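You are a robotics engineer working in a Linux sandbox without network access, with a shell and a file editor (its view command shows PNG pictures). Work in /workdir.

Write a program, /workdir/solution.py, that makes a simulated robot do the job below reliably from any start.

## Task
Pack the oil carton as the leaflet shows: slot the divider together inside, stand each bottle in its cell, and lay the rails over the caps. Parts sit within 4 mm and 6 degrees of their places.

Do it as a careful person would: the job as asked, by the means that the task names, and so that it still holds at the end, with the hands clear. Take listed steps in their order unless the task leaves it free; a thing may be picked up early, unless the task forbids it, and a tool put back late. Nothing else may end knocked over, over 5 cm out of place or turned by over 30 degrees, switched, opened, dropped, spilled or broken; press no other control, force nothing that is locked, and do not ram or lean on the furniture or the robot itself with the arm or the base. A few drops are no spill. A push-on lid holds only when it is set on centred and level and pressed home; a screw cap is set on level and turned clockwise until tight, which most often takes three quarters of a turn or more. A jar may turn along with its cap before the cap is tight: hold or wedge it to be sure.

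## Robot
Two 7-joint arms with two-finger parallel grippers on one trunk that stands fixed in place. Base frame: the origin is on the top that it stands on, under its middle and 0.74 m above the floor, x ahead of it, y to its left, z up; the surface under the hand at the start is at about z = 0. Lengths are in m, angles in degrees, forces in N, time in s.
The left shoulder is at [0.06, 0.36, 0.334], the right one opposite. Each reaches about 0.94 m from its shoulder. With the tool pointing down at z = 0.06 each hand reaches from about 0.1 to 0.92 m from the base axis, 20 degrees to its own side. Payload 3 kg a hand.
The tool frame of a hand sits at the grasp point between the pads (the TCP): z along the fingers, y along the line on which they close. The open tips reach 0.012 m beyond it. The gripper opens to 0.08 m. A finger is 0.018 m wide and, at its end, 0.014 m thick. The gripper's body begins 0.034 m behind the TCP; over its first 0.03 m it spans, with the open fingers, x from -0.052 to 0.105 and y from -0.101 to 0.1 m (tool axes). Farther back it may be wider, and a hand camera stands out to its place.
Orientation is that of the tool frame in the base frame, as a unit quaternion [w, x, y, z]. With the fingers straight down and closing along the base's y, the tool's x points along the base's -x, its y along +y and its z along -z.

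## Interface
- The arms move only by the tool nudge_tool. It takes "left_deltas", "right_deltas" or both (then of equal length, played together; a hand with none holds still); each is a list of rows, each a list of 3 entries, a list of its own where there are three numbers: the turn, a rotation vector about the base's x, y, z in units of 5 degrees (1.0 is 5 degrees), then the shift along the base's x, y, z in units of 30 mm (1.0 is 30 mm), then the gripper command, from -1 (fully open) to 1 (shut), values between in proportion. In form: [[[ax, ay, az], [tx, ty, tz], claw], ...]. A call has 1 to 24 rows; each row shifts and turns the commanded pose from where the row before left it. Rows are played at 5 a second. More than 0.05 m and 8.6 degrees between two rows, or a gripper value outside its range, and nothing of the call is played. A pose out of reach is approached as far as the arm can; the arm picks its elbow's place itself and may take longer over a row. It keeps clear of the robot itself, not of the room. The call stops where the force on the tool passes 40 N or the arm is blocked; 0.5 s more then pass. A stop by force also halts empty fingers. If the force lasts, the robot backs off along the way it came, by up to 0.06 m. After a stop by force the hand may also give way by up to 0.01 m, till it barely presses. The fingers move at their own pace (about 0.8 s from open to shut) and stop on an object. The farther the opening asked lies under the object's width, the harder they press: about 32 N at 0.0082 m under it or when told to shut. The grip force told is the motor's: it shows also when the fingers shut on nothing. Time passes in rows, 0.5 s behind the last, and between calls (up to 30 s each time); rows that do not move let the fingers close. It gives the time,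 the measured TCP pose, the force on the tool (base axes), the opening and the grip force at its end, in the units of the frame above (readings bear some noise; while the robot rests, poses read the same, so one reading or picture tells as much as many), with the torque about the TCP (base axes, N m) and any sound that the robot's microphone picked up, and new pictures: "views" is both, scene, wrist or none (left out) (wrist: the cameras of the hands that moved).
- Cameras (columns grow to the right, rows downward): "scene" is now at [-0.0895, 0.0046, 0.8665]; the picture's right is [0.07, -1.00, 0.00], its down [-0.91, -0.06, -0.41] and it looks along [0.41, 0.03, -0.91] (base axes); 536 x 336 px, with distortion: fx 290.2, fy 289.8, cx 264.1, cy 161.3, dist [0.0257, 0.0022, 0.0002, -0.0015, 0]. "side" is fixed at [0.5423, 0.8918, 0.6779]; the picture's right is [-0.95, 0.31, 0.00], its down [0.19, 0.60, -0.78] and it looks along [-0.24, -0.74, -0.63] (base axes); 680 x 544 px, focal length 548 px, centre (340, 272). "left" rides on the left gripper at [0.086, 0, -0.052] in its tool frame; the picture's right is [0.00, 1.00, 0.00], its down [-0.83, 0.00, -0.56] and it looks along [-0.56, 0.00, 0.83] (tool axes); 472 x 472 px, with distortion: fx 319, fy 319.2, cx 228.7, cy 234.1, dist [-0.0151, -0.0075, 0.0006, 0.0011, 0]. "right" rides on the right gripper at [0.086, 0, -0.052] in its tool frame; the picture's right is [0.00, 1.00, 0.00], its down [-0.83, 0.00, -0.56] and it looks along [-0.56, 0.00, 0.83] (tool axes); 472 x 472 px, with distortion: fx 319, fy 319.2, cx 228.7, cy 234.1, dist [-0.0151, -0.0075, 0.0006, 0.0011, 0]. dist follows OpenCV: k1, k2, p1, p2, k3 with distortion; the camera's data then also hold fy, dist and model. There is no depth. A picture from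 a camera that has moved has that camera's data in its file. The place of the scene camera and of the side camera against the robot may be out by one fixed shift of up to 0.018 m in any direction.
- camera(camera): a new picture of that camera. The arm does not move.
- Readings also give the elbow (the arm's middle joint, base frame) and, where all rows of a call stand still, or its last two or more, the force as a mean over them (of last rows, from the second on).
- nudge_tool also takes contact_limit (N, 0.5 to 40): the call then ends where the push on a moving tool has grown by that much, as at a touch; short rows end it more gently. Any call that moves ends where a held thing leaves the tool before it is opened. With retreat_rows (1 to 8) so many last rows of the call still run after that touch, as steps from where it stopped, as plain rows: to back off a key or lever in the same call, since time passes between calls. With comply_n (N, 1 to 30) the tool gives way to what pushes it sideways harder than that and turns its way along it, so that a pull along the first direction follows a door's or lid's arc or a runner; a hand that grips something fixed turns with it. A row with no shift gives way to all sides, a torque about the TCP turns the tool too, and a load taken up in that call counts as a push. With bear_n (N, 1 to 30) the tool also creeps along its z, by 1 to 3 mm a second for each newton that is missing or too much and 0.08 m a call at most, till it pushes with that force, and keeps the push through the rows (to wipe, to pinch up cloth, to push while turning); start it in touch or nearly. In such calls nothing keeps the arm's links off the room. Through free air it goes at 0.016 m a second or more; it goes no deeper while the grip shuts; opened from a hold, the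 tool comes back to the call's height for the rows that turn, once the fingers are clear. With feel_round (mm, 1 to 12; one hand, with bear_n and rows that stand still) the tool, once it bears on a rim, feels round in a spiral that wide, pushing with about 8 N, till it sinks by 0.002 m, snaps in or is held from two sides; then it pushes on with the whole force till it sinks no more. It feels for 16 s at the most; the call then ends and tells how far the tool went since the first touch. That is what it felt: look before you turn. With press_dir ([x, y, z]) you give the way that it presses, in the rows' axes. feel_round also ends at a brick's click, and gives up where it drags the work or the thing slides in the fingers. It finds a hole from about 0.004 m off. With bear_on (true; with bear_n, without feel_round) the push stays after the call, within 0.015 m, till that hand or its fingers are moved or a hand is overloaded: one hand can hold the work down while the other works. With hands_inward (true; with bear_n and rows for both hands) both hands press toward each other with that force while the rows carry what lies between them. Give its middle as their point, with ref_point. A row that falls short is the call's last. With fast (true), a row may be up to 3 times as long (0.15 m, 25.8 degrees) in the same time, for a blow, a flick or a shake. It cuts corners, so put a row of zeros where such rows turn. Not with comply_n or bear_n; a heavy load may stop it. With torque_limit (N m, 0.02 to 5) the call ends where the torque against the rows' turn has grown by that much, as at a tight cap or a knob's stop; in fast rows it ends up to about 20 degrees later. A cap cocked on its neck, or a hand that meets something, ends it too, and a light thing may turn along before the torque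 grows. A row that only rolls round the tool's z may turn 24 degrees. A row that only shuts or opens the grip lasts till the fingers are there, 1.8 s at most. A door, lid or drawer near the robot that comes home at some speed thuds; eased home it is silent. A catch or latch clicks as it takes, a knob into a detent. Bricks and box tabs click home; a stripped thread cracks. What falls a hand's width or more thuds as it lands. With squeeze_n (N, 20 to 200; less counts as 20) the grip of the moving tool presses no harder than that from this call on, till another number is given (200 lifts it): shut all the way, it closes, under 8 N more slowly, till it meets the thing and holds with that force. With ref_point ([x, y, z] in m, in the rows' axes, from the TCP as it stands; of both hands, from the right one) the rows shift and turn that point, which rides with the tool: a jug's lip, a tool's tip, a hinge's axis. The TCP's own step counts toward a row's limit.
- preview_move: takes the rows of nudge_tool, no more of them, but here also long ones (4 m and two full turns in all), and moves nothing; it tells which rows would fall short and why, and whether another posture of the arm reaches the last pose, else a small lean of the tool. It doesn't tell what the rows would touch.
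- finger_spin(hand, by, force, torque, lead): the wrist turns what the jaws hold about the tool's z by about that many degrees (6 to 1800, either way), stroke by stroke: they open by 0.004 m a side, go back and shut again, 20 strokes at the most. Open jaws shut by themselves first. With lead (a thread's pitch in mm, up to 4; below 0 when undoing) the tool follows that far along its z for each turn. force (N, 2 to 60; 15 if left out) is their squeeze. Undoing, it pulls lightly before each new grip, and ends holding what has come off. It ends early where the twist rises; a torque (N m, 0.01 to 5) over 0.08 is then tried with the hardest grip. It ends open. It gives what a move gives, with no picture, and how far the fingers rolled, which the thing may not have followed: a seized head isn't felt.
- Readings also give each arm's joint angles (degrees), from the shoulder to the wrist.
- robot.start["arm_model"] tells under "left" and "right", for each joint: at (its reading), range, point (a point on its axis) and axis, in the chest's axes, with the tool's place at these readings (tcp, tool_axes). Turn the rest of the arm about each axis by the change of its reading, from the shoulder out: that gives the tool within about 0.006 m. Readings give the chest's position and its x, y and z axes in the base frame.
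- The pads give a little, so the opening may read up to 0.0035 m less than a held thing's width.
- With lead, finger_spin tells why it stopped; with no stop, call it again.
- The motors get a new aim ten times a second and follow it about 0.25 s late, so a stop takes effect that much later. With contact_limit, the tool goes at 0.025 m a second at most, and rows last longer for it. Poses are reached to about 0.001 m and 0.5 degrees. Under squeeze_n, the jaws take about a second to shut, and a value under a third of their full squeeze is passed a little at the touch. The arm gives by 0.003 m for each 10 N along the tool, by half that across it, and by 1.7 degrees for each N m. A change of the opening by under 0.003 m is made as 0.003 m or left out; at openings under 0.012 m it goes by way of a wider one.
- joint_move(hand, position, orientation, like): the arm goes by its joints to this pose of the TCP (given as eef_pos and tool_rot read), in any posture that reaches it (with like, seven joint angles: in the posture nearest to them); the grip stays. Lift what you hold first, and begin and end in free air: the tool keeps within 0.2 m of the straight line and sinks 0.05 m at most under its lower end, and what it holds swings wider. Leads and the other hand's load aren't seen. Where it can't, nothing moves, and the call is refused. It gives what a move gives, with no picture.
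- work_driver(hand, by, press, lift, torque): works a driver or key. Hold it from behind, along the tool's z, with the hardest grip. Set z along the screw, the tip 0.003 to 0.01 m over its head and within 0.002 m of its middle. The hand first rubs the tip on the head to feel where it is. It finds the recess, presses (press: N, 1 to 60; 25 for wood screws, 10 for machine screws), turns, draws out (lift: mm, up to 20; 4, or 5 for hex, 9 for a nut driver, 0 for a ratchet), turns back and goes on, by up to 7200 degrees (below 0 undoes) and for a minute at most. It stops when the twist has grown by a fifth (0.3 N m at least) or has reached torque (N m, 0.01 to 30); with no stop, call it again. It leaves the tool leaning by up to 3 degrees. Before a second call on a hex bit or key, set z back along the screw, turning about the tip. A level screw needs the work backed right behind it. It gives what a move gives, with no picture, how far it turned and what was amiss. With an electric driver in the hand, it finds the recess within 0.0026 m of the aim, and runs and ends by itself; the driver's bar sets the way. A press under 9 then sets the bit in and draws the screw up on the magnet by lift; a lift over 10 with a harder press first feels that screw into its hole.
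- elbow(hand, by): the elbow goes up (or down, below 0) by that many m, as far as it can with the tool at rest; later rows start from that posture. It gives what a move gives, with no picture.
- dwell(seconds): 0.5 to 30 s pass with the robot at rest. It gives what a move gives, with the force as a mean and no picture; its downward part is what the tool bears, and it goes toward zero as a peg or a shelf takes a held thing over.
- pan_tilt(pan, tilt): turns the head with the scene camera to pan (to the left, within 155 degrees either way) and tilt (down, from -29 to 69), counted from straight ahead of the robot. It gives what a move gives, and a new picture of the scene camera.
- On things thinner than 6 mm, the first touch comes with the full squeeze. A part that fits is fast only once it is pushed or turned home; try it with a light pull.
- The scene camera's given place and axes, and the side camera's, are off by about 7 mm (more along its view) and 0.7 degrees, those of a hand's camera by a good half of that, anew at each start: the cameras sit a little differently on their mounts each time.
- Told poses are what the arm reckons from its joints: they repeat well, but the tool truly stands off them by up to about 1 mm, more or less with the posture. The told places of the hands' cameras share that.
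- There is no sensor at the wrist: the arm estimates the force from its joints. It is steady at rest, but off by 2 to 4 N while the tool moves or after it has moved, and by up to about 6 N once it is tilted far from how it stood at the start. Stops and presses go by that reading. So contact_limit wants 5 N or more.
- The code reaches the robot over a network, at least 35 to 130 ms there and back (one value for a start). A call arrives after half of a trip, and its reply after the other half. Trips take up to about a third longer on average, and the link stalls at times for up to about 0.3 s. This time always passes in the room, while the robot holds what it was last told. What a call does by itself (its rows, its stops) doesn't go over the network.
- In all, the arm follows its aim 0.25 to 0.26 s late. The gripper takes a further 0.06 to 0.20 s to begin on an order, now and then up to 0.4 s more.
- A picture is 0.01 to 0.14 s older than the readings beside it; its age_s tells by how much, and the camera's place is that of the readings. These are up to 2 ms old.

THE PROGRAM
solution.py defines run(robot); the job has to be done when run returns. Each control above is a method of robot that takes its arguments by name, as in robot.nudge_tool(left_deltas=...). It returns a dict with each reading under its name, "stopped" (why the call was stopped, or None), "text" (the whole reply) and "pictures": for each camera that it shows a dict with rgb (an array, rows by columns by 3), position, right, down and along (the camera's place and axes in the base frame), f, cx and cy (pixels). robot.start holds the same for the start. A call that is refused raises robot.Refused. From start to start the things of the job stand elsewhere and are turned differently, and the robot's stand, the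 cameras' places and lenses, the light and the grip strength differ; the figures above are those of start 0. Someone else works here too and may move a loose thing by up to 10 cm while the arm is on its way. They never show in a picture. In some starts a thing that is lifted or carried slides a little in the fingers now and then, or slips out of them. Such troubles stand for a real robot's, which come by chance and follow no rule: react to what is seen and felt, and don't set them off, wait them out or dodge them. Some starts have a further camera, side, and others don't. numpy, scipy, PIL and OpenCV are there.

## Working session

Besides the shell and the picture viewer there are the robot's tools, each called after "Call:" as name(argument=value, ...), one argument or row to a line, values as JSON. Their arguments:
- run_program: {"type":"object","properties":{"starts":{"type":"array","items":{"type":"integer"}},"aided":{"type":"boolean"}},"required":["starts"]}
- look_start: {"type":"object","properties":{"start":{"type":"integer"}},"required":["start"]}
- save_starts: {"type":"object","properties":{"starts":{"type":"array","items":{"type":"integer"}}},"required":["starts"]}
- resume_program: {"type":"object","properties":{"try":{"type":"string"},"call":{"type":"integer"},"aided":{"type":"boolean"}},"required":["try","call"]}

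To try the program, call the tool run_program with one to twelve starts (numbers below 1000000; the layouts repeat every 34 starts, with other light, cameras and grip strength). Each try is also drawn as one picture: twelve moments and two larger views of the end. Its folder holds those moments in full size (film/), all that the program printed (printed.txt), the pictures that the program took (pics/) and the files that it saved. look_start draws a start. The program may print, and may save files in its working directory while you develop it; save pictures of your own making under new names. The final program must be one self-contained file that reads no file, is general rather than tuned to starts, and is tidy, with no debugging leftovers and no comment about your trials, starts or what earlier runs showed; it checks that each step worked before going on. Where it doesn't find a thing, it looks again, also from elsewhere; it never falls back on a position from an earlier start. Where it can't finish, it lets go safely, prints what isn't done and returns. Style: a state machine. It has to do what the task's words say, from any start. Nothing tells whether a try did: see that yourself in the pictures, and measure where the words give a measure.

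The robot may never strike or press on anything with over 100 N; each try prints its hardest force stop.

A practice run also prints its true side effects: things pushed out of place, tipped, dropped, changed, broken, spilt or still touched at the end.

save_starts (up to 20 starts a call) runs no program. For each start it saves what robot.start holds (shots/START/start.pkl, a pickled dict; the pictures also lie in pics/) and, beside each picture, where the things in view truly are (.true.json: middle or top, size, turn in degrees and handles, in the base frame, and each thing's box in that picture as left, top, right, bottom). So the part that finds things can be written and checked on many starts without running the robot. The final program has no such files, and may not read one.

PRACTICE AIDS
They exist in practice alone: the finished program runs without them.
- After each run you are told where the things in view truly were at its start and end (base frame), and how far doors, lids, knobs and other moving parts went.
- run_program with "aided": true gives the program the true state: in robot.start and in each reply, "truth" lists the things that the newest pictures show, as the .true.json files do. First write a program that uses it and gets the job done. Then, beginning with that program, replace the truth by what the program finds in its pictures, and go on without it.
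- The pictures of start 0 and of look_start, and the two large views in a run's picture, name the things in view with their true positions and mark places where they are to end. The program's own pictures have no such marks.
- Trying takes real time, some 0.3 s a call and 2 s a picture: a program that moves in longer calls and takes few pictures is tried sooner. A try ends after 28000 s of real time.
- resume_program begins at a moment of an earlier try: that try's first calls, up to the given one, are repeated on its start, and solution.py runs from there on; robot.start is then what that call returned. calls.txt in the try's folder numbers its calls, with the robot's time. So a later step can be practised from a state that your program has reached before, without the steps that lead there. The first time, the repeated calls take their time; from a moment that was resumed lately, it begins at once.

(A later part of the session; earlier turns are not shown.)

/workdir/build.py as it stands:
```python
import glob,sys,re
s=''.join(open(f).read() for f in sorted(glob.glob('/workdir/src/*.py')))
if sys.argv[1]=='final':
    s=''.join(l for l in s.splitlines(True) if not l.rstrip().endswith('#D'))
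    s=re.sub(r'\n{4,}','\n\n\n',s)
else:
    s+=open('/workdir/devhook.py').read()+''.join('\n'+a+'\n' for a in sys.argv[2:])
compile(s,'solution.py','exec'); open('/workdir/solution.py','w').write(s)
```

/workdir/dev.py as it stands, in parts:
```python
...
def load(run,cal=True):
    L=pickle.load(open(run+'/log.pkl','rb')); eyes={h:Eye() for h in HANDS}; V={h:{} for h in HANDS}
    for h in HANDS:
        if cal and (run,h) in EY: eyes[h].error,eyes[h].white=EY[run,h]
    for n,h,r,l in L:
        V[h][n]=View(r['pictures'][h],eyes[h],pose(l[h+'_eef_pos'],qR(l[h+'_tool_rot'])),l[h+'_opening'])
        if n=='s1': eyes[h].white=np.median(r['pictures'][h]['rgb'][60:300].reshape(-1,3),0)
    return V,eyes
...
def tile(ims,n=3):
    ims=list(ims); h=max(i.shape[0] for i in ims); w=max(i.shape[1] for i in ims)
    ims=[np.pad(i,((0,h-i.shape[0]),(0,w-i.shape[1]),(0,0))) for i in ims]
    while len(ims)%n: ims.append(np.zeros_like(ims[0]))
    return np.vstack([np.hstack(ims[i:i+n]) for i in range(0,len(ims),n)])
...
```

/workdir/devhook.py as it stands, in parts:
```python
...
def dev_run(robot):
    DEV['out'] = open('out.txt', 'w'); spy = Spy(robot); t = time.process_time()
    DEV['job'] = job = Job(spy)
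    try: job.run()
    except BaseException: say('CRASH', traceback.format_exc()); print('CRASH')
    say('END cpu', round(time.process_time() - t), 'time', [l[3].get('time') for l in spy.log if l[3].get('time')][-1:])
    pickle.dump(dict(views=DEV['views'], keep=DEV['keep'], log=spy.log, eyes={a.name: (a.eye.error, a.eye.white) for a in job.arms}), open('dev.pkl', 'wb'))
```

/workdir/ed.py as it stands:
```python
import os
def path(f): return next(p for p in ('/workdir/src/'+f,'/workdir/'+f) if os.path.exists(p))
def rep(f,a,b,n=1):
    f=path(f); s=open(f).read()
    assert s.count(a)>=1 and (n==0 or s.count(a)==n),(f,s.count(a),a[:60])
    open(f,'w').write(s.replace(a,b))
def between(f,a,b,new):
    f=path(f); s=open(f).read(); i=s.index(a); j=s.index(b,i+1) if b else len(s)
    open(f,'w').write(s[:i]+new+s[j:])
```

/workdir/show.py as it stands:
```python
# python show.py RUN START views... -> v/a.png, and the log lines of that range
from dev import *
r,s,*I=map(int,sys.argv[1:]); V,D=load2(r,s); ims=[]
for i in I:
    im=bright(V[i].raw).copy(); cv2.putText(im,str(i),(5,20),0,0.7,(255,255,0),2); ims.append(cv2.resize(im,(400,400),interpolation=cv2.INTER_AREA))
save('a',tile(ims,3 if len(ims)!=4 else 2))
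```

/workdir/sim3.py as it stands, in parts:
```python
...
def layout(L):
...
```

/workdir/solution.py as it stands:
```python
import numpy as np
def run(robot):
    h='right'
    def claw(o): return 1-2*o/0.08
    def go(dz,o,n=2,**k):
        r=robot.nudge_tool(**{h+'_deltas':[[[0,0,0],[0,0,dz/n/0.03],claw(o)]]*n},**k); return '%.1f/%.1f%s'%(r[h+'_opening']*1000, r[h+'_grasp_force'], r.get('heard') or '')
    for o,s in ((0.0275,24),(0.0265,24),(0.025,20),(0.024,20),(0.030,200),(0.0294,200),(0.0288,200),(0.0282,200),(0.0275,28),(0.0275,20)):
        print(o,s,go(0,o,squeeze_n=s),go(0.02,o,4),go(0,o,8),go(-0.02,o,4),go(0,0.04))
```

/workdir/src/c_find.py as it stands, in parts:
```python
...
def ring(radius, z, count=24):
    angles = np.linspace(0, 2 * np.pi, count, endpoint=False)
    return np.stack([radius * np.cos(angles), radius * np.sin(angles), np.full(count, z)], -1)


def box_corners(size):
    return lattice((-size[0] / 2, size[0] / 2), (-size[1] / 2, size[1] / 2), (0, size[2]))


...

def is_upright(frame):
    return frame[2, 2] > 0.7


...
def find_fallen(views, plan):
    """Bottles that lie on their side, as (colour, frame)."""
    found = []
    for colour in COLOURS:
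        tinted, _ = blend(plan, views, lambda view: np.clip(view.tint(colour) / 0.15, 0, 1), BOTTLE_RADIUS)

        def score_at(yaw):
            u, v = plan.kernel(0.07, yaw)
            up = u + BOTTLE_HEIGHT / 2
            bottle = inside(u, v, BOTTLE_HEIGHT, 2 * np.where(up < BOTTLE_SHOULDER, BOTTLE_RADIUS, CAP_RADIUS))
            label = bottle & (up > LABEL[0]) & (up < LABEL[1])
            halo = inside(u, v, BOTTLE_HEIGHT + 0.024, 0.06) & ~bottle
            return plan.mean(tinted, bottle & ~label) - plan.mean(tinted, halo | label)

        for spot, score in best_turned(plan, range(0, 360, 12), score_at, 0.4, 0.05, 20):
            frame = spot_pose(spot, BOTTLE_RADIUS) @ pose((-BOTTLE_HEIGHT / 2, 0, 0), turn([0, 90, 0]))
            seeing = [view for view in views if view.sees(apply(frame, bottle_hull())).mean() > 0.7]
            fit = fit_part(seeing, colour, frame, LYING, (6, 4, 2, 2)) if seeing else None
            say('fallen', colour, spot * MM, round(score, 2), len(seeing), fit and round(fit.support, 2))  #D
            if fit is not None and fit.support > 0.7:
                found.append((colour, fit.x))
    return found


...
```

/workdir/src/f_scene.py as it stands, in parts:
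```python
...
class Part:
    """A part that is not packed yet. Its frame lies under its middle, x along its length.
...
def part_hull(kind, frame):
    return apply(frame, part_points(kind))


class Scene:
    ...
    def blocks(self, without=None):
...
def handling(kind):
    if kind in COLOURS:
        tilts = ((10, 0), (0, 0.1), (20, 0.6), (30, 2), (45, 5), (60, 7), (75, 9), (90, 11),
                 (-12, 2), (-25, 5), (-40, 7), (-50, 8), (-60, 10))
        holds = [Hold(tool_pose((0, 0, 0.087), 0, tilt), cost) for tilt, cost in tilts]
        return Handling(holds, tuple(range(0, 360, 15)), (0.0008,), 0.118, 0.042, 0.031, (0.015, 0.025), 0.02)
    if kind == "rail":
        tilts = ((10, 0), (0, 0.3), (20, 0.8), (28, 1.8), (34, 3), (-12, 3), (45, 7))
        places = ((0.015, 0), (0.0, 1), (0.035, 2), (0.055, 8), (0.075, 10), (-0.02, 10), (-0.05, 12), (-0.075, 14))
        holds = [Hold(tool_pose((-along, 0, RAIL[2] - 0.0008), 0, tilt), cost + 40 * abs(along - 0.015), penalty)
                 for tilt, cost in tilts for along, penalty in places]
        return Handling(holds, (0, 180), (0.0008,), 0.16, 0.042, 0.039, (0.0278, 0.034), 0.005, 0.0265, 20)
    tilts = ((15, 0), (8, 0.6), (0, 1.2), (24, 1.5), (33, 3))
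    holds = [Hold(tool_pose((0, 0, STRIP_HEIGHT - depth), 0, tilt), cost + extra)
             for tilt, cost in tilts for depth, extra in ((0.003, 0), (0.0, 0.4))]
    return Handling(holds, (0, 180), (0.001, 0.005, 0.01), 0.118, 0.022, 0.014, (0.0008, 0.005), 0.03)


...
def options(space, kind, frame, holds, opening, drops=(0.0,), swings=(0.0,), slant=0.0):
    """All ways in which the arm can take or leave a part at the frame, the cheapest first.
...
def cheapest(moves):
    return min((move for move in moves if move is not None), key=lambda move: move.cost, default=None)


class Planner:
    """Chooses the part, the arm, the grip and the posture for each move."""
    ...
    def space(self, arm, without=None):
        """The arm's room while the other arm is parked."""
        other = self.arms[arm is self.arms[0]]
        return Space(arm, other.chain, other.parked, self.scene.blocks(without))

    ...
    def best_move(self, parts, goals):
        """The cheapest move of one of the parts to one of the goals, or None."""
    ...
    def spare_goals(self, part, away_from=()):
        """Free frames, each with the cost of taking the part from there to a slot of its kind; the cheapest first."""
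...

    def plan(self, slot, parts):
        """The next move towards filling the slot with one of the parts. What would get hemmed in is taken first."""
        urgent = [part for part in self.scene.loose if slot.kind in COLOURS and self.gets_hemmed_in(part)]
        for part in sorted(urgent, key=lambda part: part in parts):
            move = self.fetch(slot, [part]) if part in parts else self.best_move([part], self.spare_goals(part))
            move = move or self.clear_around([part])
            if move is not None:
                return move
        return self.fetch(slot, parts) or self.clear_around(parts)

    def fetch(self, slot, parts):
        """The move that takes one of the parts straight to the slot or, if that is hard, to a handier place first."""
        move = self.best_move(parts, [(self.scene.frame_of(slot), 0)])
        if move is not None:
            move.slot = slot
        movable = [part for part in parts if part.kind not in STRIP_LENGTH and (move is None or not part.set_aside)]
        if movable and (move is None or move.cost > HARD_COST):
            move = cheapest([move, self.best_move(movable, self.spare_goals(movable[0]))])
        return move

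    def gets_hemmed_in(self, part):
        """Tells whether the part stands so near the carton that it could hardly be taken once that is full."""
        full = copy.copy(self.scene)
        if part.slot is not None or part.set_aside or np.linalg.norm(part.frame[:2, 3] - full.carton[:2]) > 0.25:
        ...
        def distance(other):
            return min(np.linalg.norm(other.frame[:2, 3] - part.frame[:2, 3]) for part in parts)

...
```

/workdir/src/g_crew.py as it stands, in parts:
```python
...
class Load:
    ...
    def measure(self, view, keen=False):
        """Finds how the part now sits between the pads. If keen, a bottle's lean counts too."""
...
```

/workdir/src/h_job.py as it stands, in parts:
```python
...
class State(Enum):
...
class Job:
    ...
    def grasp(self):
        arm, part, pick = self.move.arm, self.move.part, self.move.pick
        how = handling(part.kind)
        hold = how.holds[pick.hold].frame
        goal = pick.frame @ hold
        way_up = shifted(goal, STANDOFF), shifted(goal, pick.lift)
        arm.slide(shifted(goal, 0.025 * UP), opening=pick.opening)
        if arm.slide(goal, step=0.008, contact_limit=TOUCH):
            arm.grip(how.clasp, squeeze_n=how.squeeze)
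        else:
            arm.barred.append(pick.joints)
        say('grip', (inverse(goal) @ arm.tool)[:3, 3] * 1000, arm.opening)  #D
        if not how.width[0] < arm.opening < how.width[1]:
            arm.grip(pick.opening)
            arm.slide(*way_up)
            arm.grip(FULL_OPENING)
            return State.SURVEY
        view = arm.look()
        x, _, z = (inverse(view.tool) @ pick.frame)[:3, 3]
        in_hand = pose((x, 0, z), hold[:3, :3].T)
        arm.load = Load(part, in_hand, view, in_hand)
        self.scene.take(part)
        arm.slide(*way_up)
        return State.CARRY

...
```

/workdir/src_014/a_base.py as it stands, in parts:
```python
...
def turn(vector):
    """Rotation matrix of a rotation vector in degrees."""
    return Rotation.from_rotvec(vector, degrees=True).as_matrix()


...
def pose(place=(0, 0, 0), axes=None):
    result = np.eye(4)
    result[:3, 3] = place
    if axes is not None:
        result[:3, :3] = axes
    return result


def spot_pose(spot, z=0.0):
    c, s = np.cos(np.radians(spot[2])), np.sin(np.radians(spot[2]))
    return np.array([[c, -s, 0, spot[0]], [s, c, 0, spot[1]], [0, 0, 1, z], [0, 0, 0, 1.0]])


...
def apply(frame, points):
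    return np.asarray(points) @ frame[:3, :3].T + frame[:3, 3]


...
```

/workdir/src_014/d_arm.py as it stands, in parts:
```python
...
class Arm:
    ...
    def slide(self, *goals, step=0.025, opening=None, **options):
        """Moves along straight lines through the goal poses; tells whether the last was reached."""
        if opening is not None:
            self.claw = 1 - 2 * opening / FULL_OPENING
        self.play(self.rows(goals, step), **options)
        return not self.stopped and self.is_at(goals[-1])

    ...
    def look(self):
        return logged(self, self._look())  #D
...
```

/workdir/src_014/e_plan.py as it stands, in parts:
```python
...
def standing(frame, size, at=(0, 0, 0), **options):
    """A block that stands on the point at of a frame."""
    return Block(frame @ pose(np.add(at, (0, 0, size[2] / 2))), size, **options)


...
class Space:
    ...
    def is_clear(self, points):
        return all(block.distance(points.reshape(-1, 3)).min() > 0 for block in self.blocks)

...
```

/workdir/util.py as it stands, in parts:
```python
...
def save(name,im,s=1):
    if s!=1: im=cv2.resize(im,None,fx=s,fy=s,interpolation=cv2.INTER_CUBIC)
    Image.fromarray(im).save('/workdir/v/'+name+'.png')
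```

```bash
cd /workdir && cat > p.py <<'E'
from ed import *
rep('h_job.py','''        arm.slide(*way_up)
        return State.CARRY
''','''        if arm.slide(*way_up) and part.kind == "rail":
            arm.load.measure(arm.look())
        return State.CARRY
''')
E
python p.py; cat > sim4.py <<'E'
# offline: a bottle topples near where it stood; is there a plan?  python sim4.py LAYOUT...
from sim3 import *
rng=np.random.default_rng(int(sys.argv[1]))
for L in map(int,sys.argv[1:]):
    K=layout(L); out=[]
    class R: start=st(L)
    arms=[Arm(R,h) for h in HANDS]
    for a in arms: a.joints=a.parked
    for trial in range(3):
        sc=Scene(); sc.leaflet=K['leaflet']; sc.carton=K['carton']; sc.rack=K['rack']; sc.wall=K['wall']; sc.racked=[]
        sc.loose=[Part(k,f) for k,f in K['loose'] if k not in STRIP_LENGTH]
        n=5+rng.integers(12)
        for s in sc.slots[:n]:
            s.filled=True
            if s.kind in COLOURS: sc.loose.remove(next(p for p in sc.loose if p.kind==s.kind))
        slot=sc.slots[n]; g=next(p for p in sc.loose if p.kind==slot.kind); blocks=FIXED_BLOCKS[1:]+sc.blocks(g)+[standing(spot_pose(sc.carton),CARTON)]
        for _ in range(200):
            a=rng.uniform(0,360); spot=np.r_[g.frame[:2,3]+rng.uniform(0.03,0.1)*np.array([np.cos(np.radians(a)),np.sin(np.radians(a))]),a+rng.normal()*30]
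            f=spot_pose(spot,BOTTLE_RADIUS)@pose((-BOTTLE_HEIGHT/2,0,0),turn([0,90,0]))
            if all(b.distance(part_hull(g.kind,f)).min()>0 for b in blocks): break
        g.frame=f; pl=Planner(arms,sc); t=time.time(); seq=[]
        for _ in range(4):
            m=pl.plan(slot,[g])
            if m is None: seq.append('NONE%s'%spot); break
            tilt=round(np.degrees(np.arccos(-handling(m.part.kind).holds[m.pick.hold].frame[2,2]))*np.sign(handling(m.part.kind).holds[m.pick.hold].frame[0,2]))
            seq.append('%s%s%.0f/%d%s'%('*' if m.part is g else m.part.kind[0],m.arm.name[0].upper(),m.cost,tilt,'!' if m.slot else ''))
            if m.part is g and (m.slot or is_upright(m.goal)): break
            if m.slot: break
            m.part.frame=m.goal; m.part.set_aside=True
        out.append(' '.join(seq)+' (%.0fs)'%(time.time()-t))
    print(L,' | '.join(out),flush=True)
E
(OMP_NUM_THREADS=1 timeout 500 python sim3.py 25 27 29 30 31 32 33 > s0.txt 2>&1 &  OMP_NUM_THREADS=1 timeout 500 python sim4.py $(seq 0 2 33) > s1.txt 2>&1; wait); cat s0.txt s1.txt | cut -c1-220
```

```text
25 30s bR13>(0.42 -0.47)
27 38s bL11 gR12 oR14>(0.38 -0.17) rL13(-12, 15)
29 48s bL10 gR14 oR12>(0.50 -0.30) rL10(0, 55)>(0.47 -0.20)
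30 60s gR10 oR12>(0.38 -0.47) oR13>(0.38 -0.47) rR14(28, 15)
31 35s gL10 gR13>(0.40 -0.22)
32 28s bR13
33 30s bR10 rL10(34, 15) rL12(10, -75)>(0.55 0.38)
0 *L22/60 (12s) | *L21/-90 (11s) | oR13/-45 gR4/-10 NONE[  0.11   0.07 226.2 ] (49s)
2 oR3/-10 *R14/-60 (24s) | gR4/-20 oL5/-10 oR3/-10 *L13/-60! (45s) | *R17/-60 (12s)
4 *L14/50! (13s) | oL7/12 NONE[  0.06  -0.15 112.23] (18s) | *L19/-75 (9s)
6 rL14/0 oL5/-10 gR4/-20 *R18/60! (49s) | *L17/50! (12s) | oR5/-10 oL5/-10 gR4/-10 rL10/0 (42s)
8 rR8/-28 NONE[  0.21  -0.39 147.58] (19s) | gR4/-10 NONE[  0.47   0.03 277.04] (28s) | *R24/50 (8s)
10 oR4/-10 *L15/-60 (22s) | *R26/-90 (10s) | oR3/-10 oR3/-10 gR4/-10 gR4/-10 (35s)
```

```bash
cd /workdir && cat > p.py <<'E'
from ed import *
rep('c_find.py','''def is_upright(frame):''','''def on_side(spot):
    """Frame of a bottle that lies with its middle over the spot and its cap towards the spot's yaw."""
    return spot_pose(spot, BOTTLE_RADIUS) @ pose((-BOTTLE_HEIGHT / 2, 0, 0), turn([0, 90, 0]))


def is_upright(frame):''')
rep('c_find.py','''            frame = spot_pose(spot, BOTTLE_RADIUS) @ pose((-BOTTLE_HEIGHT / 2, 0, 0), turn([0, 90, 0]))
''','''            frame = on_side(spot)
''')
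rep('f_scene.py','(-50, 8), (-60, 10))','(-50, 8), (-60, 10), (-75, 11), (-90, 11))')
rep('f_scene.py','''            move = cheapest([move, self.best_move(movable, self.spare_goals(movable[0]))])
        return move
''','''            move = cheapest([move, self.best_move(movable, self.spare_goals(movable[0]))])
        fallen = [part for part in movable if not is_upright(part.frame) and not part.set_aside]
        if move is None and fallen:
            move = self.best_move(fallen[:1], self.lying_goals(fallen[0]))
        return move
''')
rep('f_scene.py','''    def plan(self, slot, parts):''','''    def lying_goals(self, part):
        """Handy frames for a fallen bottle that can't be stood up from where it lies."""
        frames = [on_side((*frame[:2, 3], yaw)) for frame, _ in self.spare_goals(part)[:4] for yaw in (90, 180, 270)]
        return [(frame, 0) for frame in frames if self.space(self.arms[0], part).is_clear(part_hull(part.kind, frame))]

    def plan(self, slot, parts):''')
E
python p.py; sed -i 's/np.sign(handling(m.part.kind).holds\[m.pick.hold\].frame\[0,2\]))/np.sign(-handling(m.part.kind).holds[m.pick.hold].frame[0,2]))/' sim4.py; (OMP_NUM_THREADS=1 timeout 560 python sim4.py $(seq 1 2 33) > s0.txt 2>&1 &  OMP_NUM_THREADS=1 timeout 560 python sim4.py $(seq 0 2 33) > s1.txt 2>&1; wait); cat s0.txt s1.txt | cut -c1-220
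```

```text
1 oR3/10 *R15/-40 (35s) | oR10/45 oR12/60 NONE[  0.03  -0.09 156.14] (90s) | *L16/-40 (23s)
3 *L16/60 (14s) | *R20/90 (13s) | *L14/60 (14s)
5 oR11/45 *L18/-40! (43s) | oR6/30 oR11/45 oR3/10 rR9/0 (88s) | oR11/45 oR7/30 oR5/10 oR3/10 (97s)
7 *R13/-40 (11s) | *R13/-40 (12s) | gR4/10 oR3/10 rR6/10 gR4/10 (77s)
0 *L22/-60 (14s) | *L21/90 (13s) | oR13/45 gR4/10 NONE[  0.11   0.07 226.2 ] (76s)
2 oR3/10 *R14/60 (30s) | gR4/20 *L16/-90 *L13/-40! (36s) | *R17/60 (12s)
4 *L14/-50! (15s) | oL7/-12 NONE[  0.06  -0.15 112.23] (30s) | *L19/75 (11s)
6 rL14/0 oL5/10 gR4/20 *R18/-60! (74s) | *L17/-50! (15s) | *L22/-75! (14s)
8 rR8/28 NONE[  0.21  -0.39 147.58] (32s) | gR4/10 NONE[  0.47   0.03 277.04] (53s) | *R24/-50 (9s)
10 oR4/10 *L15/60 (32s) | *R26/90 (12s) | oR3/10 oR3/10 gR4/10 gR4/10 (62s)
```

```bash
cd /workdir && cat > sim5.py <<'E'
# draw lying cases with no direct plan
from why import *
rng=np.random.default_rng(5); ims=[]
for L in map(int,sys.argv[1:]):
    K=layout(L)
    class R: start=st(L)
    arms=[Arm(R,h) for h in HANDS]
    for a in arms: a.joints=a.parked
    for trial in range(4):
        sc=Scene(); sc.leaflet=K['leaflet']; sc.carton=K['carton']; sc.rack=K['rack']; sc.wall=K['wall']; sc.racked=[]
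        sc.loose=[Part(k,f) for k,f in K['loose'] if k not in STRIP_LENGTH]
        n=5+rng.integers(12)
        for s in sc.slots[:n]:
            s.filled=True
            if s.kind in COLOURS: sc.loose.remove(next(p for p in sc.loose if p.kind==s.kind))
        slot=sc.slots[n]; g=next(p for p in sc.loose if p.kind==slot.kind); blocks=FIXED_BLOCKS[1:]+sc.blocks(g)+[standing(spot_pose(sc.carton),CARTON)]
        for _ in range(200):
            a=rng.uniform(0,360); spot=np.r_[g.frame[:2,3]+rng.uniform(0.03,0.1)*np.array([np.cos(np.radians(a)),np.sin(np.radians(a))]),a+rng.normal()*30]
            f=on_side(spot)
            if all(b.distance(part_hull(g.kind,f)).min()>0 for b in blocks): break
        g.frame=f; pl=Planner(arms,sc); how=handling(g.kind); holds=[h.frame for h in how.holds]
        def picks(): return sorted({p.hold for a in arms for e in EFFORTS for p in options(pl.space(a,g),g.kind,g.frame,holds,how.opening,swings=e[0],slant=e[1])})
        p1=picks(); keep_=sc.loose; sc.loose=[g]; p2=picks(); sc.loose=keep_
        print(L,trial,spot,p1,p2,flush=True)
        if not p2:
            im=np.full((300,400,3),255,np.uint8); P=lambda p:np.int32(np.c_[200-(p[:,1]-spot[1])*600,150-(p[:,0]-spot[0])*600])
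            for b in blocks:
                if b.size[1]<1: cv2.polylines(im,[cv2.convexHull(P(apply(b.frame,ring(b.size[0]/2,0) if b.rounded else box_corners(b.size)-(0,0,b.size[2]/2))))],True,(0,0,0),1)
            cv2.fillConvexPoly(im,cv2.convexHull(P(part_hull(g.kind,f))),(255,0,0)); cv2.putText(im,'%d/%d'%(L,trial),(5,20),0,0.7,(0,0,255),2); cv2.rectangle(im,(0,0),(399,299),(0,0,0)); ims.append(im)
save('a',tile(ims[:16],4))
E
OMP_NUM_THREADS=1 timeout 560 python sim5.py 0 1 2 3 4 5 6 7 8 9 10 11 2>&1 | cut -c1-150
```

```text
0 0 [  0.54  -0.26 303.47] [10, 11, 12, 13, 14] [10, 11, 12, 13, 14]
0 1 [ 0.42 -0.44  2.84] [5, 6, 7, 10, 11, 12, 13, 14] [5, 6, 7, 10, 11, 12, 13, 14]
0 2 [  0.16   0.14 132.42] [7] [7]
0 3 [ 0.48  0.07 52.41] [] []
1 0 [  0.22  -0.16 253.56] [] [5, 6, 7, 13, 14]
1 1 [  0.32   0.03 145.31] [] []
1 2 [  0.18  -0.13 175.3 ] [] []
1 3 [  0.36  -0.24 300.52] [6, 7, 13, 14] [6, 7, 10, 11, 12, 13, 14]
2 0 [  0.08  -0.15 120.39] [] []
2 1 [  0.27  -0.22 248.56] [] [5, 6, 7, 13, 14]
2 2 [ 0.45 -0.02 77.12] [] []
2 3 [  0.35  -0.13 163.84] [] []
3 0 [  0.34  -0.09 386.01] [] []
3 1 [ 0.25 -0.34 20.95] [5, 6, 7, 10, 11, 12, 13, 14] [5, 6, 7, 10, 11, 12, 13, 14]
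3 2 [  0.18  -0.35 114.02] [] []
3 3 [ -0.    -0.13 191.43] [5, 6, 10, 11, 12, 13] [5, 6, 10, 11, 12, 13]
4 0 [  0.45  -0.27 111.7 ] [5, 6, 11] [5, 6, 7, 11, 13, 14]
4 1 [  0.52  -0.28 282.44] [7, 10, 11, 12, 13, 14] [7, 10, 11, 12, 13, 14]
4 2 [  0.13   0.1  246.79] [13, 14] [13, 14]
4 3 [ 0.47  0.07 40.12] [] []
5 0 [ 0.29 -0.21 36.32] [6, 13] [6, 7, 13, 14]
5 1 [  0.12  -0.12 291.41] [] [6, 7, 11, 13, 14]
5 2 [  0.14  -0.12 291.37] [6, 13, 14] [5, 6, 7, 11, 12, 13, 14]
5 3 [  0.28  -0.13 193.67] [] [10, 11]
6 0 [  0.44   0.1  170.34] [7, 12, 13, 14] [7, 12, 13, 14]
6 1 [ 0.47 -0.21 25.96] [14] [14]
6 2 [  0.14  -0.17 102.18] [] []
6 3 [  0.22  -0.44 282.27] [5, 6, 7, 10, 11, 12, 13] [5, 6, 7, 10, 11, 12, 13]
7 0 [  0.39  -0.22 211.47] [] [5, 6, 7, 12, 13, 14]
7 1 [  0.1   -0.06 113.96] [] []
7 2 [  0.45  -0.26 223.68] [6, 7, 12, 13, 14] [5, 6, 7, 11, 12, 13, 14]
7 3 [  0.1   -0.09 100.38] [14] [14]
8 0 [  0.43  -0.15 406.25] [] []
8 1 [  0.16   0.07 113.67] [6, 7, 12, 13, 14] [6, 7, 12, 13, 14]
8 2 [  0.25  -0.53 313.14] [5, 6, 7, 10, 11, 12, 13, 14] [5, 6, 7, 10, 11, 12, 13, 14]
8 3 [  0.34  -0.27 122.4 ] [] [5, 6, 7, 10, 11, 12, 13, 14]
9 0 [ 0.37 -0.43 44.18] [5, 6, 7, 10, 11, 12, 13, 14] [5, 6, 7, 10, 11, 12, 13, 14]
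9 1 [ 0.43 -0.12 79.44] [] []
9 2 [  0.47  -0.21 197.5 ] [5, 6, 7, 11, 12, 13, 14] [5, 6, 7, 10, 11, 12, 13, 14]
9 3 [  0.11   0.08 117.99] [6, 13] [6, 13]
10 0 [  0.48   0.12 105.66] [] []
10 1 [  0.48  -0.16 330.59] [] []
10 2 [  0.58  -0.34 210.59] [5, 6, 7, 10, 11, 12, 13, 14] [5, 6, 7, 10, 11, 12, 13, 14]
10 3 [  0.19  -0.08 276.2 ] [13, 14] [5, 6, 7, 10, 11, 12, 13, 14]
11 0 [  0.17  -0.02 329.45] [6, 7, 13, 14] [5, 6, 7, 10, 11, 12, 13, 14]
11 1 [  0.42   0.07 329.11] [] [14]
11 2 [ 0.47 -0.15 54.52] [13, 14] [13, 14]
11 3 [  0.14  -0.03 284.19] [6, 7, 11, 12, 13, 14] [5, 6, 7, 10, 11, 12, 13, 14]
```

View /workdir/v/a.png

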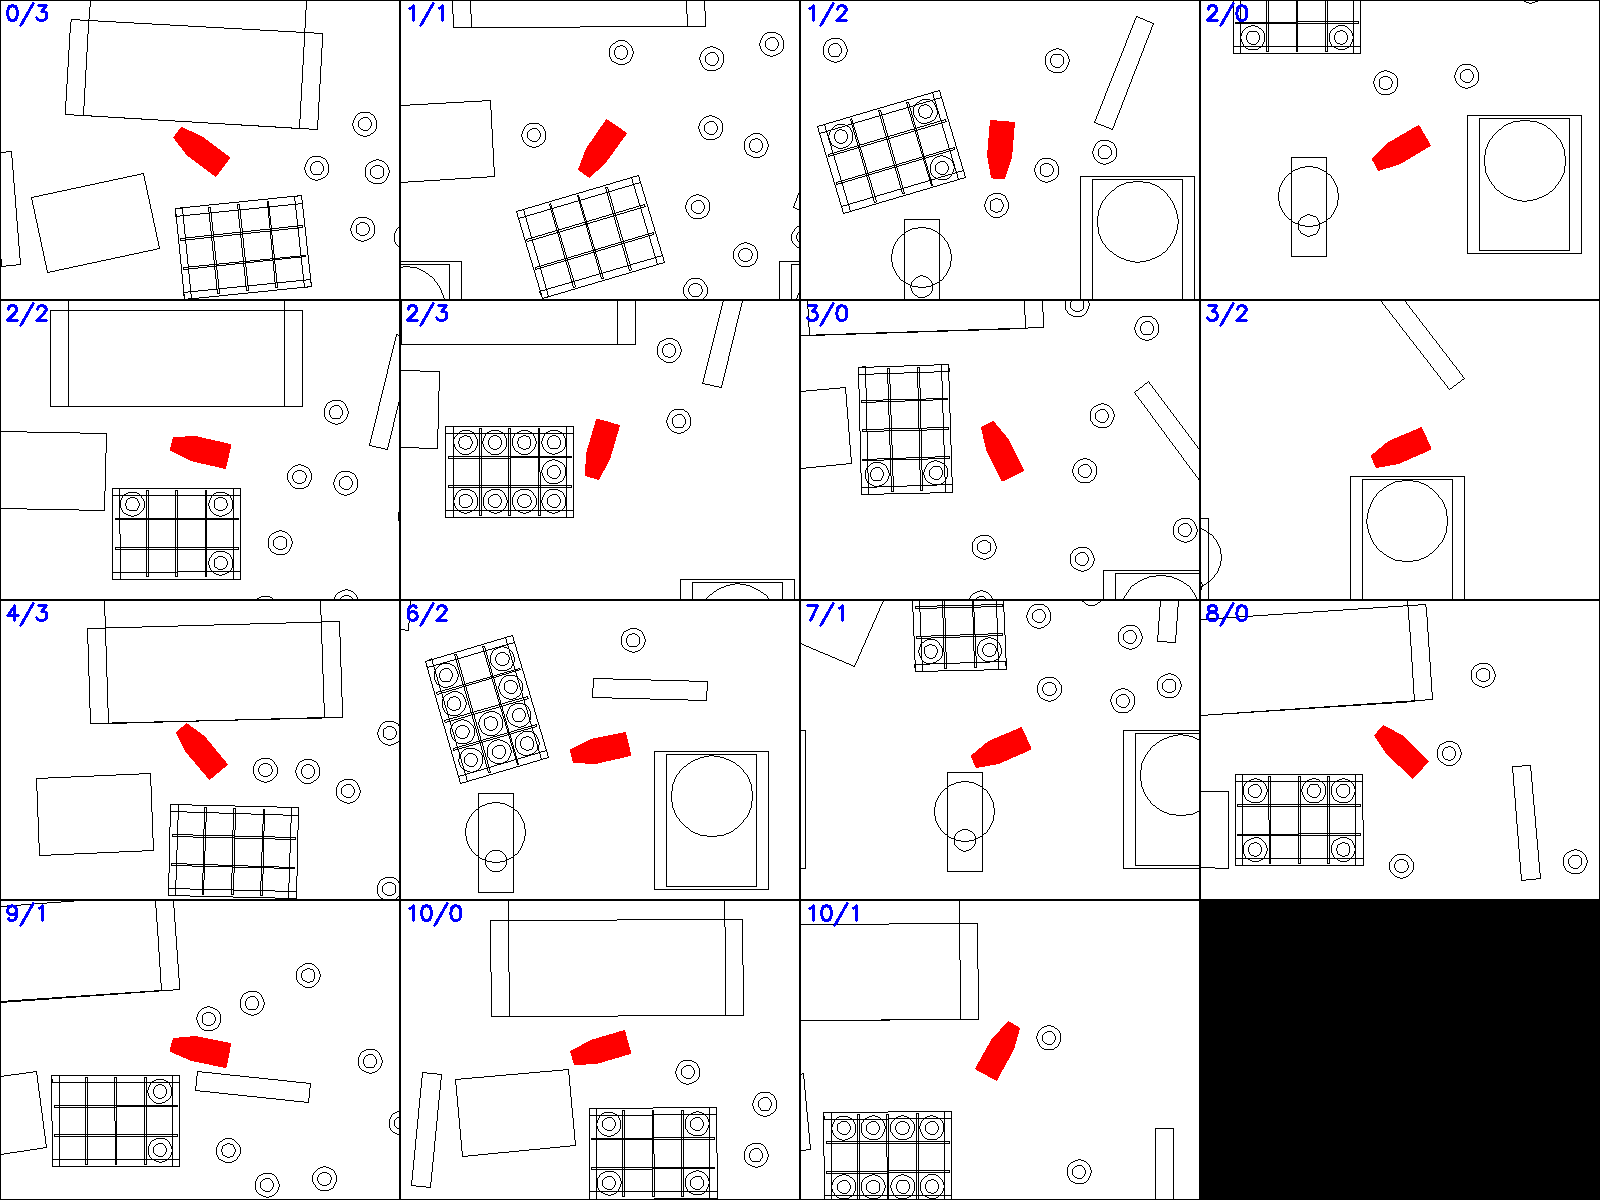

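```bash
cd /workdir && cat > p.py <<'E'
from ed import *
rep('devhook.py','''    try: job.run()
''','''    try:
        if 'preset' in globals(): preset(job)
        job.run()
''')
E
python p.py; python build.py dev "def preset(job):
    s=job.scene; s.racked=[]; s.rack=np.array([0.35447,0.25225,-11.3]); s.carton=np.array([0.30275,0.02341,92.97])
    for x in s.slots[:9]: x.filled=True"; sed -n 274,279p runs/014_start159/calls.txt
```

```text
274 359.9 s nudge_tool
275 360.0 s camera
276 360.8 s nudge_tool
277 362.5 s nudge_tool
278 362.6 s camera
279 364.7 s joint_move
```

Call:
resume_program(
  try="014_start159",
  call=278,
)

```text
start 159: the program ran to its end; ended at 1323 s after 429 calls; force stops 0; side effects: none; picture: runs/018_start159/film.png
truly, at the start (base frame, m): oil carton middle [0.304, 0.022, 0.038], turned -87.0 degrees; short strip middle [0.341, 0.184, 0.039], turned 169.0 degrees; short strip middle [0.348, 0.218, 0.039], turned 169.0 degrees; short strip middle [0.355, 0.252, 0.039], turned 169.0 degrees; long strip middle [0.361, 0.287, 0.039], turned 169.0 degrees; long strip middle [0.368, 0.321, 0.039], turned 169.0 degrees; blue oil bottle middle [0.452, 0.107, 0.048], turned 14.0 degrees; green oil bottle middle [0.18, 0.084, 0.048], turned 92.0 degrees; green oil bottle middle [0.073, -0.169, 0.048], turned -77.0 degrees; blue oil bottle middle [0.137, -0.074, 0.048], turned 82.0 degrees; orange oil bottle middle [0.207, -0.276, 0.048], turned 17.0 degrees; orange oil bottle middle [0.34, -0.16, 0.048], turned 134.0 degrees; orange oil bottle middle [0.433, -0.126, 0.048], turned 61.0 degrees; orange oil bottle middle [0.308, -0.272, 0.048], turned -78.0 degrees; blue oil bottle middle [0.404, -0.278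, 0.048], turned 102.0 degrees; green oil bottle middle [0.65, -0.246, 0.048], turned 31.0 degrees
truly, at the end (base frame, m): oil carton middle [0.302, 0.023, 0.038], turned -87.0 degrees; short strip middle [0.299, 0.072, 0.037], turned -177.0 degrees; short strip middle [0.302, 0.023, 0.037], turned -177.0 degrees; short strip middle [0.305, -0.026, 0.037], turned -177.0 degrees; long strip middle [0.326, 0.024, 0.037], turned 93.0 degrees; long strip middle [0.277, 0.022, 0.037], turned 93.0 degrees; blue oil bottle middle [0.355, -0.048, 0.054], turned -163.0 degrees; green oil bottle middle [0.352, 0.001, 0.054], turned 65.0 degrees; green oil bottle middle [0.255, -0.004, 0.054], turned -134.0 degrees; blue oil bottle middle [0.25, 0.093, 0.054], turned 84.0 degrees; orange oil bottle middle [0.302, 0.047, 0.054], turned 20.0 degrees; orange oil bottle middle [0.306, -0.051, 0.054], turned -178.0 degrees; orange oil bottle middle [0.408, -0.059, 0.02], turned 20.0 degrees; orange oil bottle middle [0.303, -0.002, 0.054], turned -45.0 degrees; blue oil bottle middle [0.257, -0.053, 0.054], turned 135.0 degrees; green oil bottle middle [0.253, 0.045, 0.054], turned 125.0 degrees
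Not packed: orange, rail, rail, rail
```

```bash
cd /workdir && grep -v "fallen orange\|carton True\|shifts\|CHOOSE\|INSERT" runs/018_start159/out.txt | cut -c1-170 | head -120
```

```text
#0 v-1 -- WAKE
#2 v-1 -- SURVEY
#15 v5 leaflet [496.57   9.39   2.42] 0.89
#15 v5 find_carton (array([299.32,  22.62,  93.07]), np.float64(0.97))
#15 v5 -- CALIBRATE
#18 v6 calib right 2 [ 0.69 -1.97  0.15] [-0.74  0.26  0.14] [302.51  23.64  92.88] 0.97
#19 v6 route left 2 [-38.5 -39.1 -11.5 141.1  -7.3  77.5 -25.9] [ 52.8    2.09  15.14 128.56 -23.1   77.2  -31.15]
#24 v8 calib left 3 [-6.09  2.06  5.52] [-0.19 -0.51  0.15] [302.28  23.09  92.99] 0.98
#24 v8 -- LOCATE
#24 v8 fallen green [ 532. -312.   96.] 0.6 1 0.95
#24 v8 fallen green [ 660. -244.    0.] 0.42 1 0.39
#24 v8 survey [302.28  23.09  92.99] [354.47 252.25 -11.3 ] [0.5  0.01 2.42] 0.752 ggggoooorrr
#24 v8 plan green right 3.3 hold 0 [180.59  84.53] [ 56.  -0.  17. 138.   9.  50.  37.] slot
#25 v8 route right 2 [-38.4 -39.2 -11.6 141.3  -7.4  77.2 -25.7] [ 55.95  -0.28  16.92 138.13   8.99  49.86  36.59]
#29 v9 sight green 0.88 [-0.71 -0.12  0.  ] [0. 0. 0.]
#31 v10 sight green 0.96 [ 0.01 -0.06  0.  ] [0. 0. 0.]
#34 v10 grip [0.39 0.56 0.58] 0.0215
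#39 v12 held 1.0 [0. 0. 0.] [0. 0. 0.] 21.5
#41 v12 at seat [0.04 0.23 0.97] [ 0.14 -0.25  0.13]
#45 v13 sight green 0.98 [ 0.03 -0.27  0.  ] [0. 0. 0.]
#45 v13 plan green right 10.2 hold 4 [  73.46 -168.39] [ 61. -22.  15. 162.  15.  84.   5.] slot
#48 v14 sight green 0.98 [-0.31  0.38  0.  ] [0. 0. 0.]
#50 v15 sight green 0.65 [-0.2  -0.52  0.  ] [0. 0. 0.]
#53 v15 grip [0.15 0.8  0.29] 0.0217
#58 v17 held 1.0 [0. 0. 0.] [0. 0. 0.] 21.5
#60 v17 at seat [ 0.53 -0.27  0.28] [0.04 0.03 0.24]
#64 v18 sight green 1.0 [ 0.84 -0.76  0.  ] [0. 0. 0.]
#64 v18 plan green right 15.9 hold 11 [ 650.33 -245.73] [  -0.   14.    6.  126.   83.   38. -124.] slot
#64 v18 route right 2 [ 35.5   6.1  12.6 132.9  29.6  77.8  29.2] [  -0.3    14.35    5.63  126.24   82.73   37.99 -124.2 ]
#68 v19 sight green 1.0 [-0.27 -0.07  0.  ] [0. 0. 0.]
#70 v20 sight green 0.42 [-1.04 -1.46  0.  ] [0. 0. 0.]
#71 v20 -- SURVEY
#71 v20 route right 2 [   0.2   14.2    5.2  126.3   82.8   37.9 -124.2] [-18.03 -14.22  -4.67 114.2  -14.37 111.41 -23.72]
#85 v26 find_carton (array([302.65,  23.37,  92.85]), np.float64(0.98))
#85 v26 -- LOCATE
#85 v26 fallen green [ 532. -312.   96.] 0.61 1 0.96
#85 v26 fallen green [ 660. -240.    0.] 0.42 1 0.43
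#85 v26 survey [302.65  23.37  92.85] [354.47 252.25 -11.3 ] [0.5  0.01 2.42] 0.752 ggoooorrr
#85 v26 plan green right 17.4 hold 11 [ 650.23 -245.75] [  -0.   14.    6.  126.   83.   38. -124.] slot
#89 v27 sight green 1.0 [-0.19 -0.21  0.  ] [0. 0. 0.]
#91 v28 sight green 0.5 [2.25 5.01 0.  ] [0. 0. 0.]
#92 v28 -- SURVEY
#92 v28 route right 2 [  -0.7   14.2    6.1  126.4   82.8   37.7 -124.3] [-18.03 -14.22  -4.67 114.2  -14.37 111.41 -23.72]
#106 v34 find_carton (array([303.12,  23.73,  92.81]), np.float64(0.98))
#106 v34 -- LOCATE
#106 v34 fallen green [ 532. -312.   96.] 0.58 1 0.98
#106 v34 fallen green [ 660. -244.    0.] 0.41 1 0.42
#106 v34 survey [303.12  23.73  92.81] [354.47 252.25 -11.3 ] [0.5  0.01 2.42] 0.752 ggoooorrr
#106 v34 plan green left 19.1 hold 7 [ 534.59 -358.44] [ 55.  55.   1.  68. -18.  51. -20.] [0.42 0.45]
#106 v34 route left 2 [-22.6 -12.3  -9.2 110.4  -2.9 115.7  -1.4] [ 54.64  54.73   1.42  68.16 -18.18  50.67 -20.28]
#110 v35 sight green 0.92 [ 0.    0.38 -0.2 ] [-0.11  0.    0.  ]
#112 v36 sight green 0.83 [ 0.    0.12 -0.27] [ 0.04  0.   -0.  ]
#115 v36 grip [ 0.24 -0.49  0.7 ] 0.0213
#117 v37 route left 3 [ 53.8  54.5   2.8  68.6 -19.8  50.2 -19.4] [  1.55  36.51  -3.67 105.03 -20.43 126.1  -14.65]
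#121 v37 -- SET_DOWN
#122 v38 held 0.76 [0. 0. 0.] [0. 0. 0.] 21.3
#127 v38 plan green left 2.6 hold 0 [425. 450.] [-11. -13.  -3. 152.  -1.  51.   2.] slot
#130 v39 sight green 0.96 [-1.05  0.02  0.  ] [0. 0. 0.]
#132 v40 sight green 0.9 [ 0.03 -0.    0.  ] [0. 0. 0.]
#135 v40 grip [-0.43 -0.11 -0.28] 0.0217
#140 v42 held 0.95 [0. 0. 0.] [0. 0. 0.] 21.7
#142 v42 at seat [-0.24 -0.64 -0.01] [-0.36  0.04  0.14]
#146 v43 sight green 0.77 [ 0.3  -0.34  0.  ] [0. 0. 0.]
#146 v43 plan green right 20.2 hold 10 [ 650.23 -245.78] [   1.   14.    7.  126.   67.   32. -109.] [ 0.42 -0.3 ]
#150 v44 sight green 0.98 [-0.04  0.05  0.  ] [0. 0. 0.]
#152 v45 sight green 0.71 [0.7  1.94 0.  ] [0. 0. 0.]
#155 v45 grip [-0.11  0.16 -0.3 ] 0.0215
#159 v46 -- SET_DOWN
#160 v47 held 1.0 [0. 0. 0.] [0. 0. 0.] 21.5
#165 v47 plan green right 3.2 hold 0 [ 425. -300.] [  8. -14.   3. 153.  -3.  50. -17.] slot
#168 v48 sight green 1.0 [-2.48  0.48  0.  ] [0. 0. 0.]
#170 v49 sight green 1.0 [ 0.18 -0.04  0.  ] [0. 0. 0.]
#173 v49 grip [0.39 0.18 0.37] 0.0217
#178 v51 held 1.0 [0. 0. 0.] [0. 0. 0.] 21.7
#180 v51 at seat [ 0.1  -0.71  1.21] [ 0.06 -0.08  0.06]
#184 v52 sight green 0.98 [ 0.44 -0.88  0.  ] [0. 0. 0.]
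#184 v52 plan orange right 2.0 hold 0 [ 433.58 -125.7 ] [ 24.  -2.   7. 140.   4.  52.  14.] slot
#187 v53 sight orange 1.0 [ 0.02 -0.12  0.  ] [0. 0. 0.]
#189 v54 sight orange 1.0 [0.05 0.04 0.  ] [0. 0. 0.]
#192 v54 grip [ 0.1  -0.28  0.73] 0.0217
#194 v55 NOTE nudge_tool {'stopped': 'stopped in row 6 (right hand): the held thing left the tool; the commanded pose is now the measured one', 'stopped in row 6 (right h
#194 v55 -- LOST
#194 v55 LOST orange [ 433.4 -125.9  205.2] 0.0
#198 v57 -- SURVEY
#211 v63 find_carton (array([302.8 ,  23.35,  92.88]), np.float64(0.9))
#211 v63 -- LOCATE
#211 v63 survey [302.8   23.35  92.88] [354.47 252.25 -11.3 ] [0.5  0.01 2.42] 0.752 oooorrr
#211 v63 plan orange right 3.5 hold 0 [ 340.84 -159.7 ] [ 28. -18.   8. 157.   4.  51.   2.] [ 0.55 -0.32]
#215 v64 sight orange 0.94 [0.03 0.   0.  ] [0. 0. 0.]
#217 v65 sight orange 0.98 [-0.12  0.12  0.  ] [0. 0. 0.]
#220 v65 grip [-0.3   0.16  0.15] 0.0215
#224 v66 -- SET_DOWN
#225 v67 held 1.0 [0. 0. 0.] [0. 0. 0.] 21.5
#230 v67 plan orange right 4.8 hold 3 [ 308.16 -271.48] [ 15. -19.   4. 158.   3.  72.   1.] [ 0.42 -0.32]
#233 v68 sight orange 0.94 [ 0.46 -0.15  0.  ] [0. 0. 0.]
#235 v69 sight orange 0.96 [-0.23 -0.13  0.  ] [0. 0. 0.]
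#238 v69 grip [-0.24 -0.52 -0.14] 0.0217
#242 v70 -- SET_DOWN
#243 v71 held 0.9 [0. 0. 0.] [0. 0. 0.] 21.7
#248 v71 plan orange right 2.1 hold 0 [ 550. -325.] [  4.   5.   1. 131.  -5.  53. -21.] slot
#251 v72 sight orange 1.0 [ 0.62 -0.49  0.  ] [0. 0. 0.]
#253 v73 sight orange 0.98 [-0.14  0.07  0.  ] [0. 0. 0.]
#256 v73 grip [-0.17 -0.16  0.38] 0.0215
#261 v75 held 0.48 [0. 0. 0.] [0. 0. 0.] 21.5
#263 v75 at seat [-0.35 -0.19  0.75] [-0.02  0.03 -0.2 ]
#267 v76 sight orange 0.98 [-0.6  -0.09  0.  ] [0. 0. 0.]
#267 v76 plan orange right 1.9 hold 0 [ 425. -325.] [  4. -14.   2. 153.  -1.  51.  -8.] slot
#270 v77 sight orange 1.0 [-0.27  0.49  0.  ] [0. 0. 0.]
#272 v78 sight orange 0.98 [0.01 0.27 0.  ] [0. 0. 0.]
#275 v78 grip [-0.19 -0.15 -0.74] 0.0217
#280 v80 held 1.0 [0. 0. 0.] [0. 0. 0.] 21.7
#282 v80 at seat [0.   0.28 0.57] [-0.08 -0.04  0.23]
#286 v81 sight orange 0.96 [-0.68  0.26  0.  ] [0. 0. 0.]
#286 v81 plan orange left 11.7 hold 9 [ 208.24 -275.98] [ 31.  37.  47. 102.  -1.  52. -92.] slot
#286 v81 route right 2 [ 37.9  -3.3  17.7 140.9   2.8  52.2   5.4] [-39.25 -39.02 -10.9  141.17  -7.01  77.44 -26.23]
#288 v81 route left 2 [-38.6 -38.9 -11.3 141.   -7.1  77.7 -25.9] [ 30.97  36.81  46.98 101.91  -1.28  52.49 -92.28]
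#292 v82 sight orange 1.0 [-0.56 -0.13  0.  ] [0. 0. 0.]
#294 v83 sight orange 1.0 [-0.55 -0.3   0.  ] [0. 0. 0.]
#297 v83 grip [0.02 0.67 0.54] 0.0217
#299 v84 route left 2 [ 29.8  37.3  48.4 102.2  -1.9  52.3 -91.8] [  35.51   -7.79    8.75  147.29   28.13   56.24 -137.17]
```

```bash
cd /workdir && grep "fallen orange" runs/018_start159/out.txt | awk '$NF>0.5' | head; grep "plan\|PLAN\|LOST" runs/018_start159/out.txt | tail -14 | cut -c1-150; OMP_NUM_THREADS=1 python show.py 18 159 19 20 35 36 37 38 57 59 60
```

```text
#211 v63 fallen orange [412. -60. 108.] 0.57 4 0.79
#323 v92 fallen orange [412. -60. 108.] 0.59 4 0.77
#337 v98 fallen orange [412. -60. 108.] 0.58 4 0.76
#351 v104 fallen orange [412. -60. 108.] 0.57 4 0.79
#365 v110 fallen orange [412. -60. 108.] 0.58 4 0.79
#379 v116 fallen orange [412. -60. 108.] 0.58 4 0.78
#393 v122 fallen orange [412. -60. 108.] 0.6 3 0.75
#414 v130 fallen orange [412. -60. 108.] 0.57 4 0.75
#428 v136 fallen orange [412. -60. 108.] 0.58 4 0.77
#211 v63 plan orange right 3.5 hold 0 [ 340.84 -159.7 ] [ 28. -18.   8. 157.   4.  51.   2.] [ 0.55 -0.32]
#230 v67 plan orange right 4.8 hold 3 [ 308.16 -271.48] [ 15. -19.   4. 158.   3.  72.   1.] [ 0.42 -0.32]
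#248 v71 plan orange right 2.1 hold 0 [ 550. -325.] [  4.   5.   1. 131.  -5.  53. -21.] slot
#267 v76 plan orange right 1.9 hold 0 [ 425. -325.] [  4. -14.   2. 153.  -1.  51.  -8.] slot
#286 v81 plan orange left 11.7 hold 9 [ 208.24 -275.98] [ 31.  37.  47. 102.  -1.  52. -92.] slot
#309 v86 NO PLAN orange 1
#323 v92 NO PLAN orange 1
#337 v98 NO PLAN orange 1
#351 v104 NO PLAN orange 1
#365 v110 NO PLAN orange 1
#379 v116 NO PLAN orange 1
#393 v122 plan orange right 13.5 hold 2 [301.96  48.13] [ 45.   8.  13. 126.   3.  66.  12.] slot
#414 v130 NO PLAN orange 1
#428 v136 NO PLAN orange 1
```

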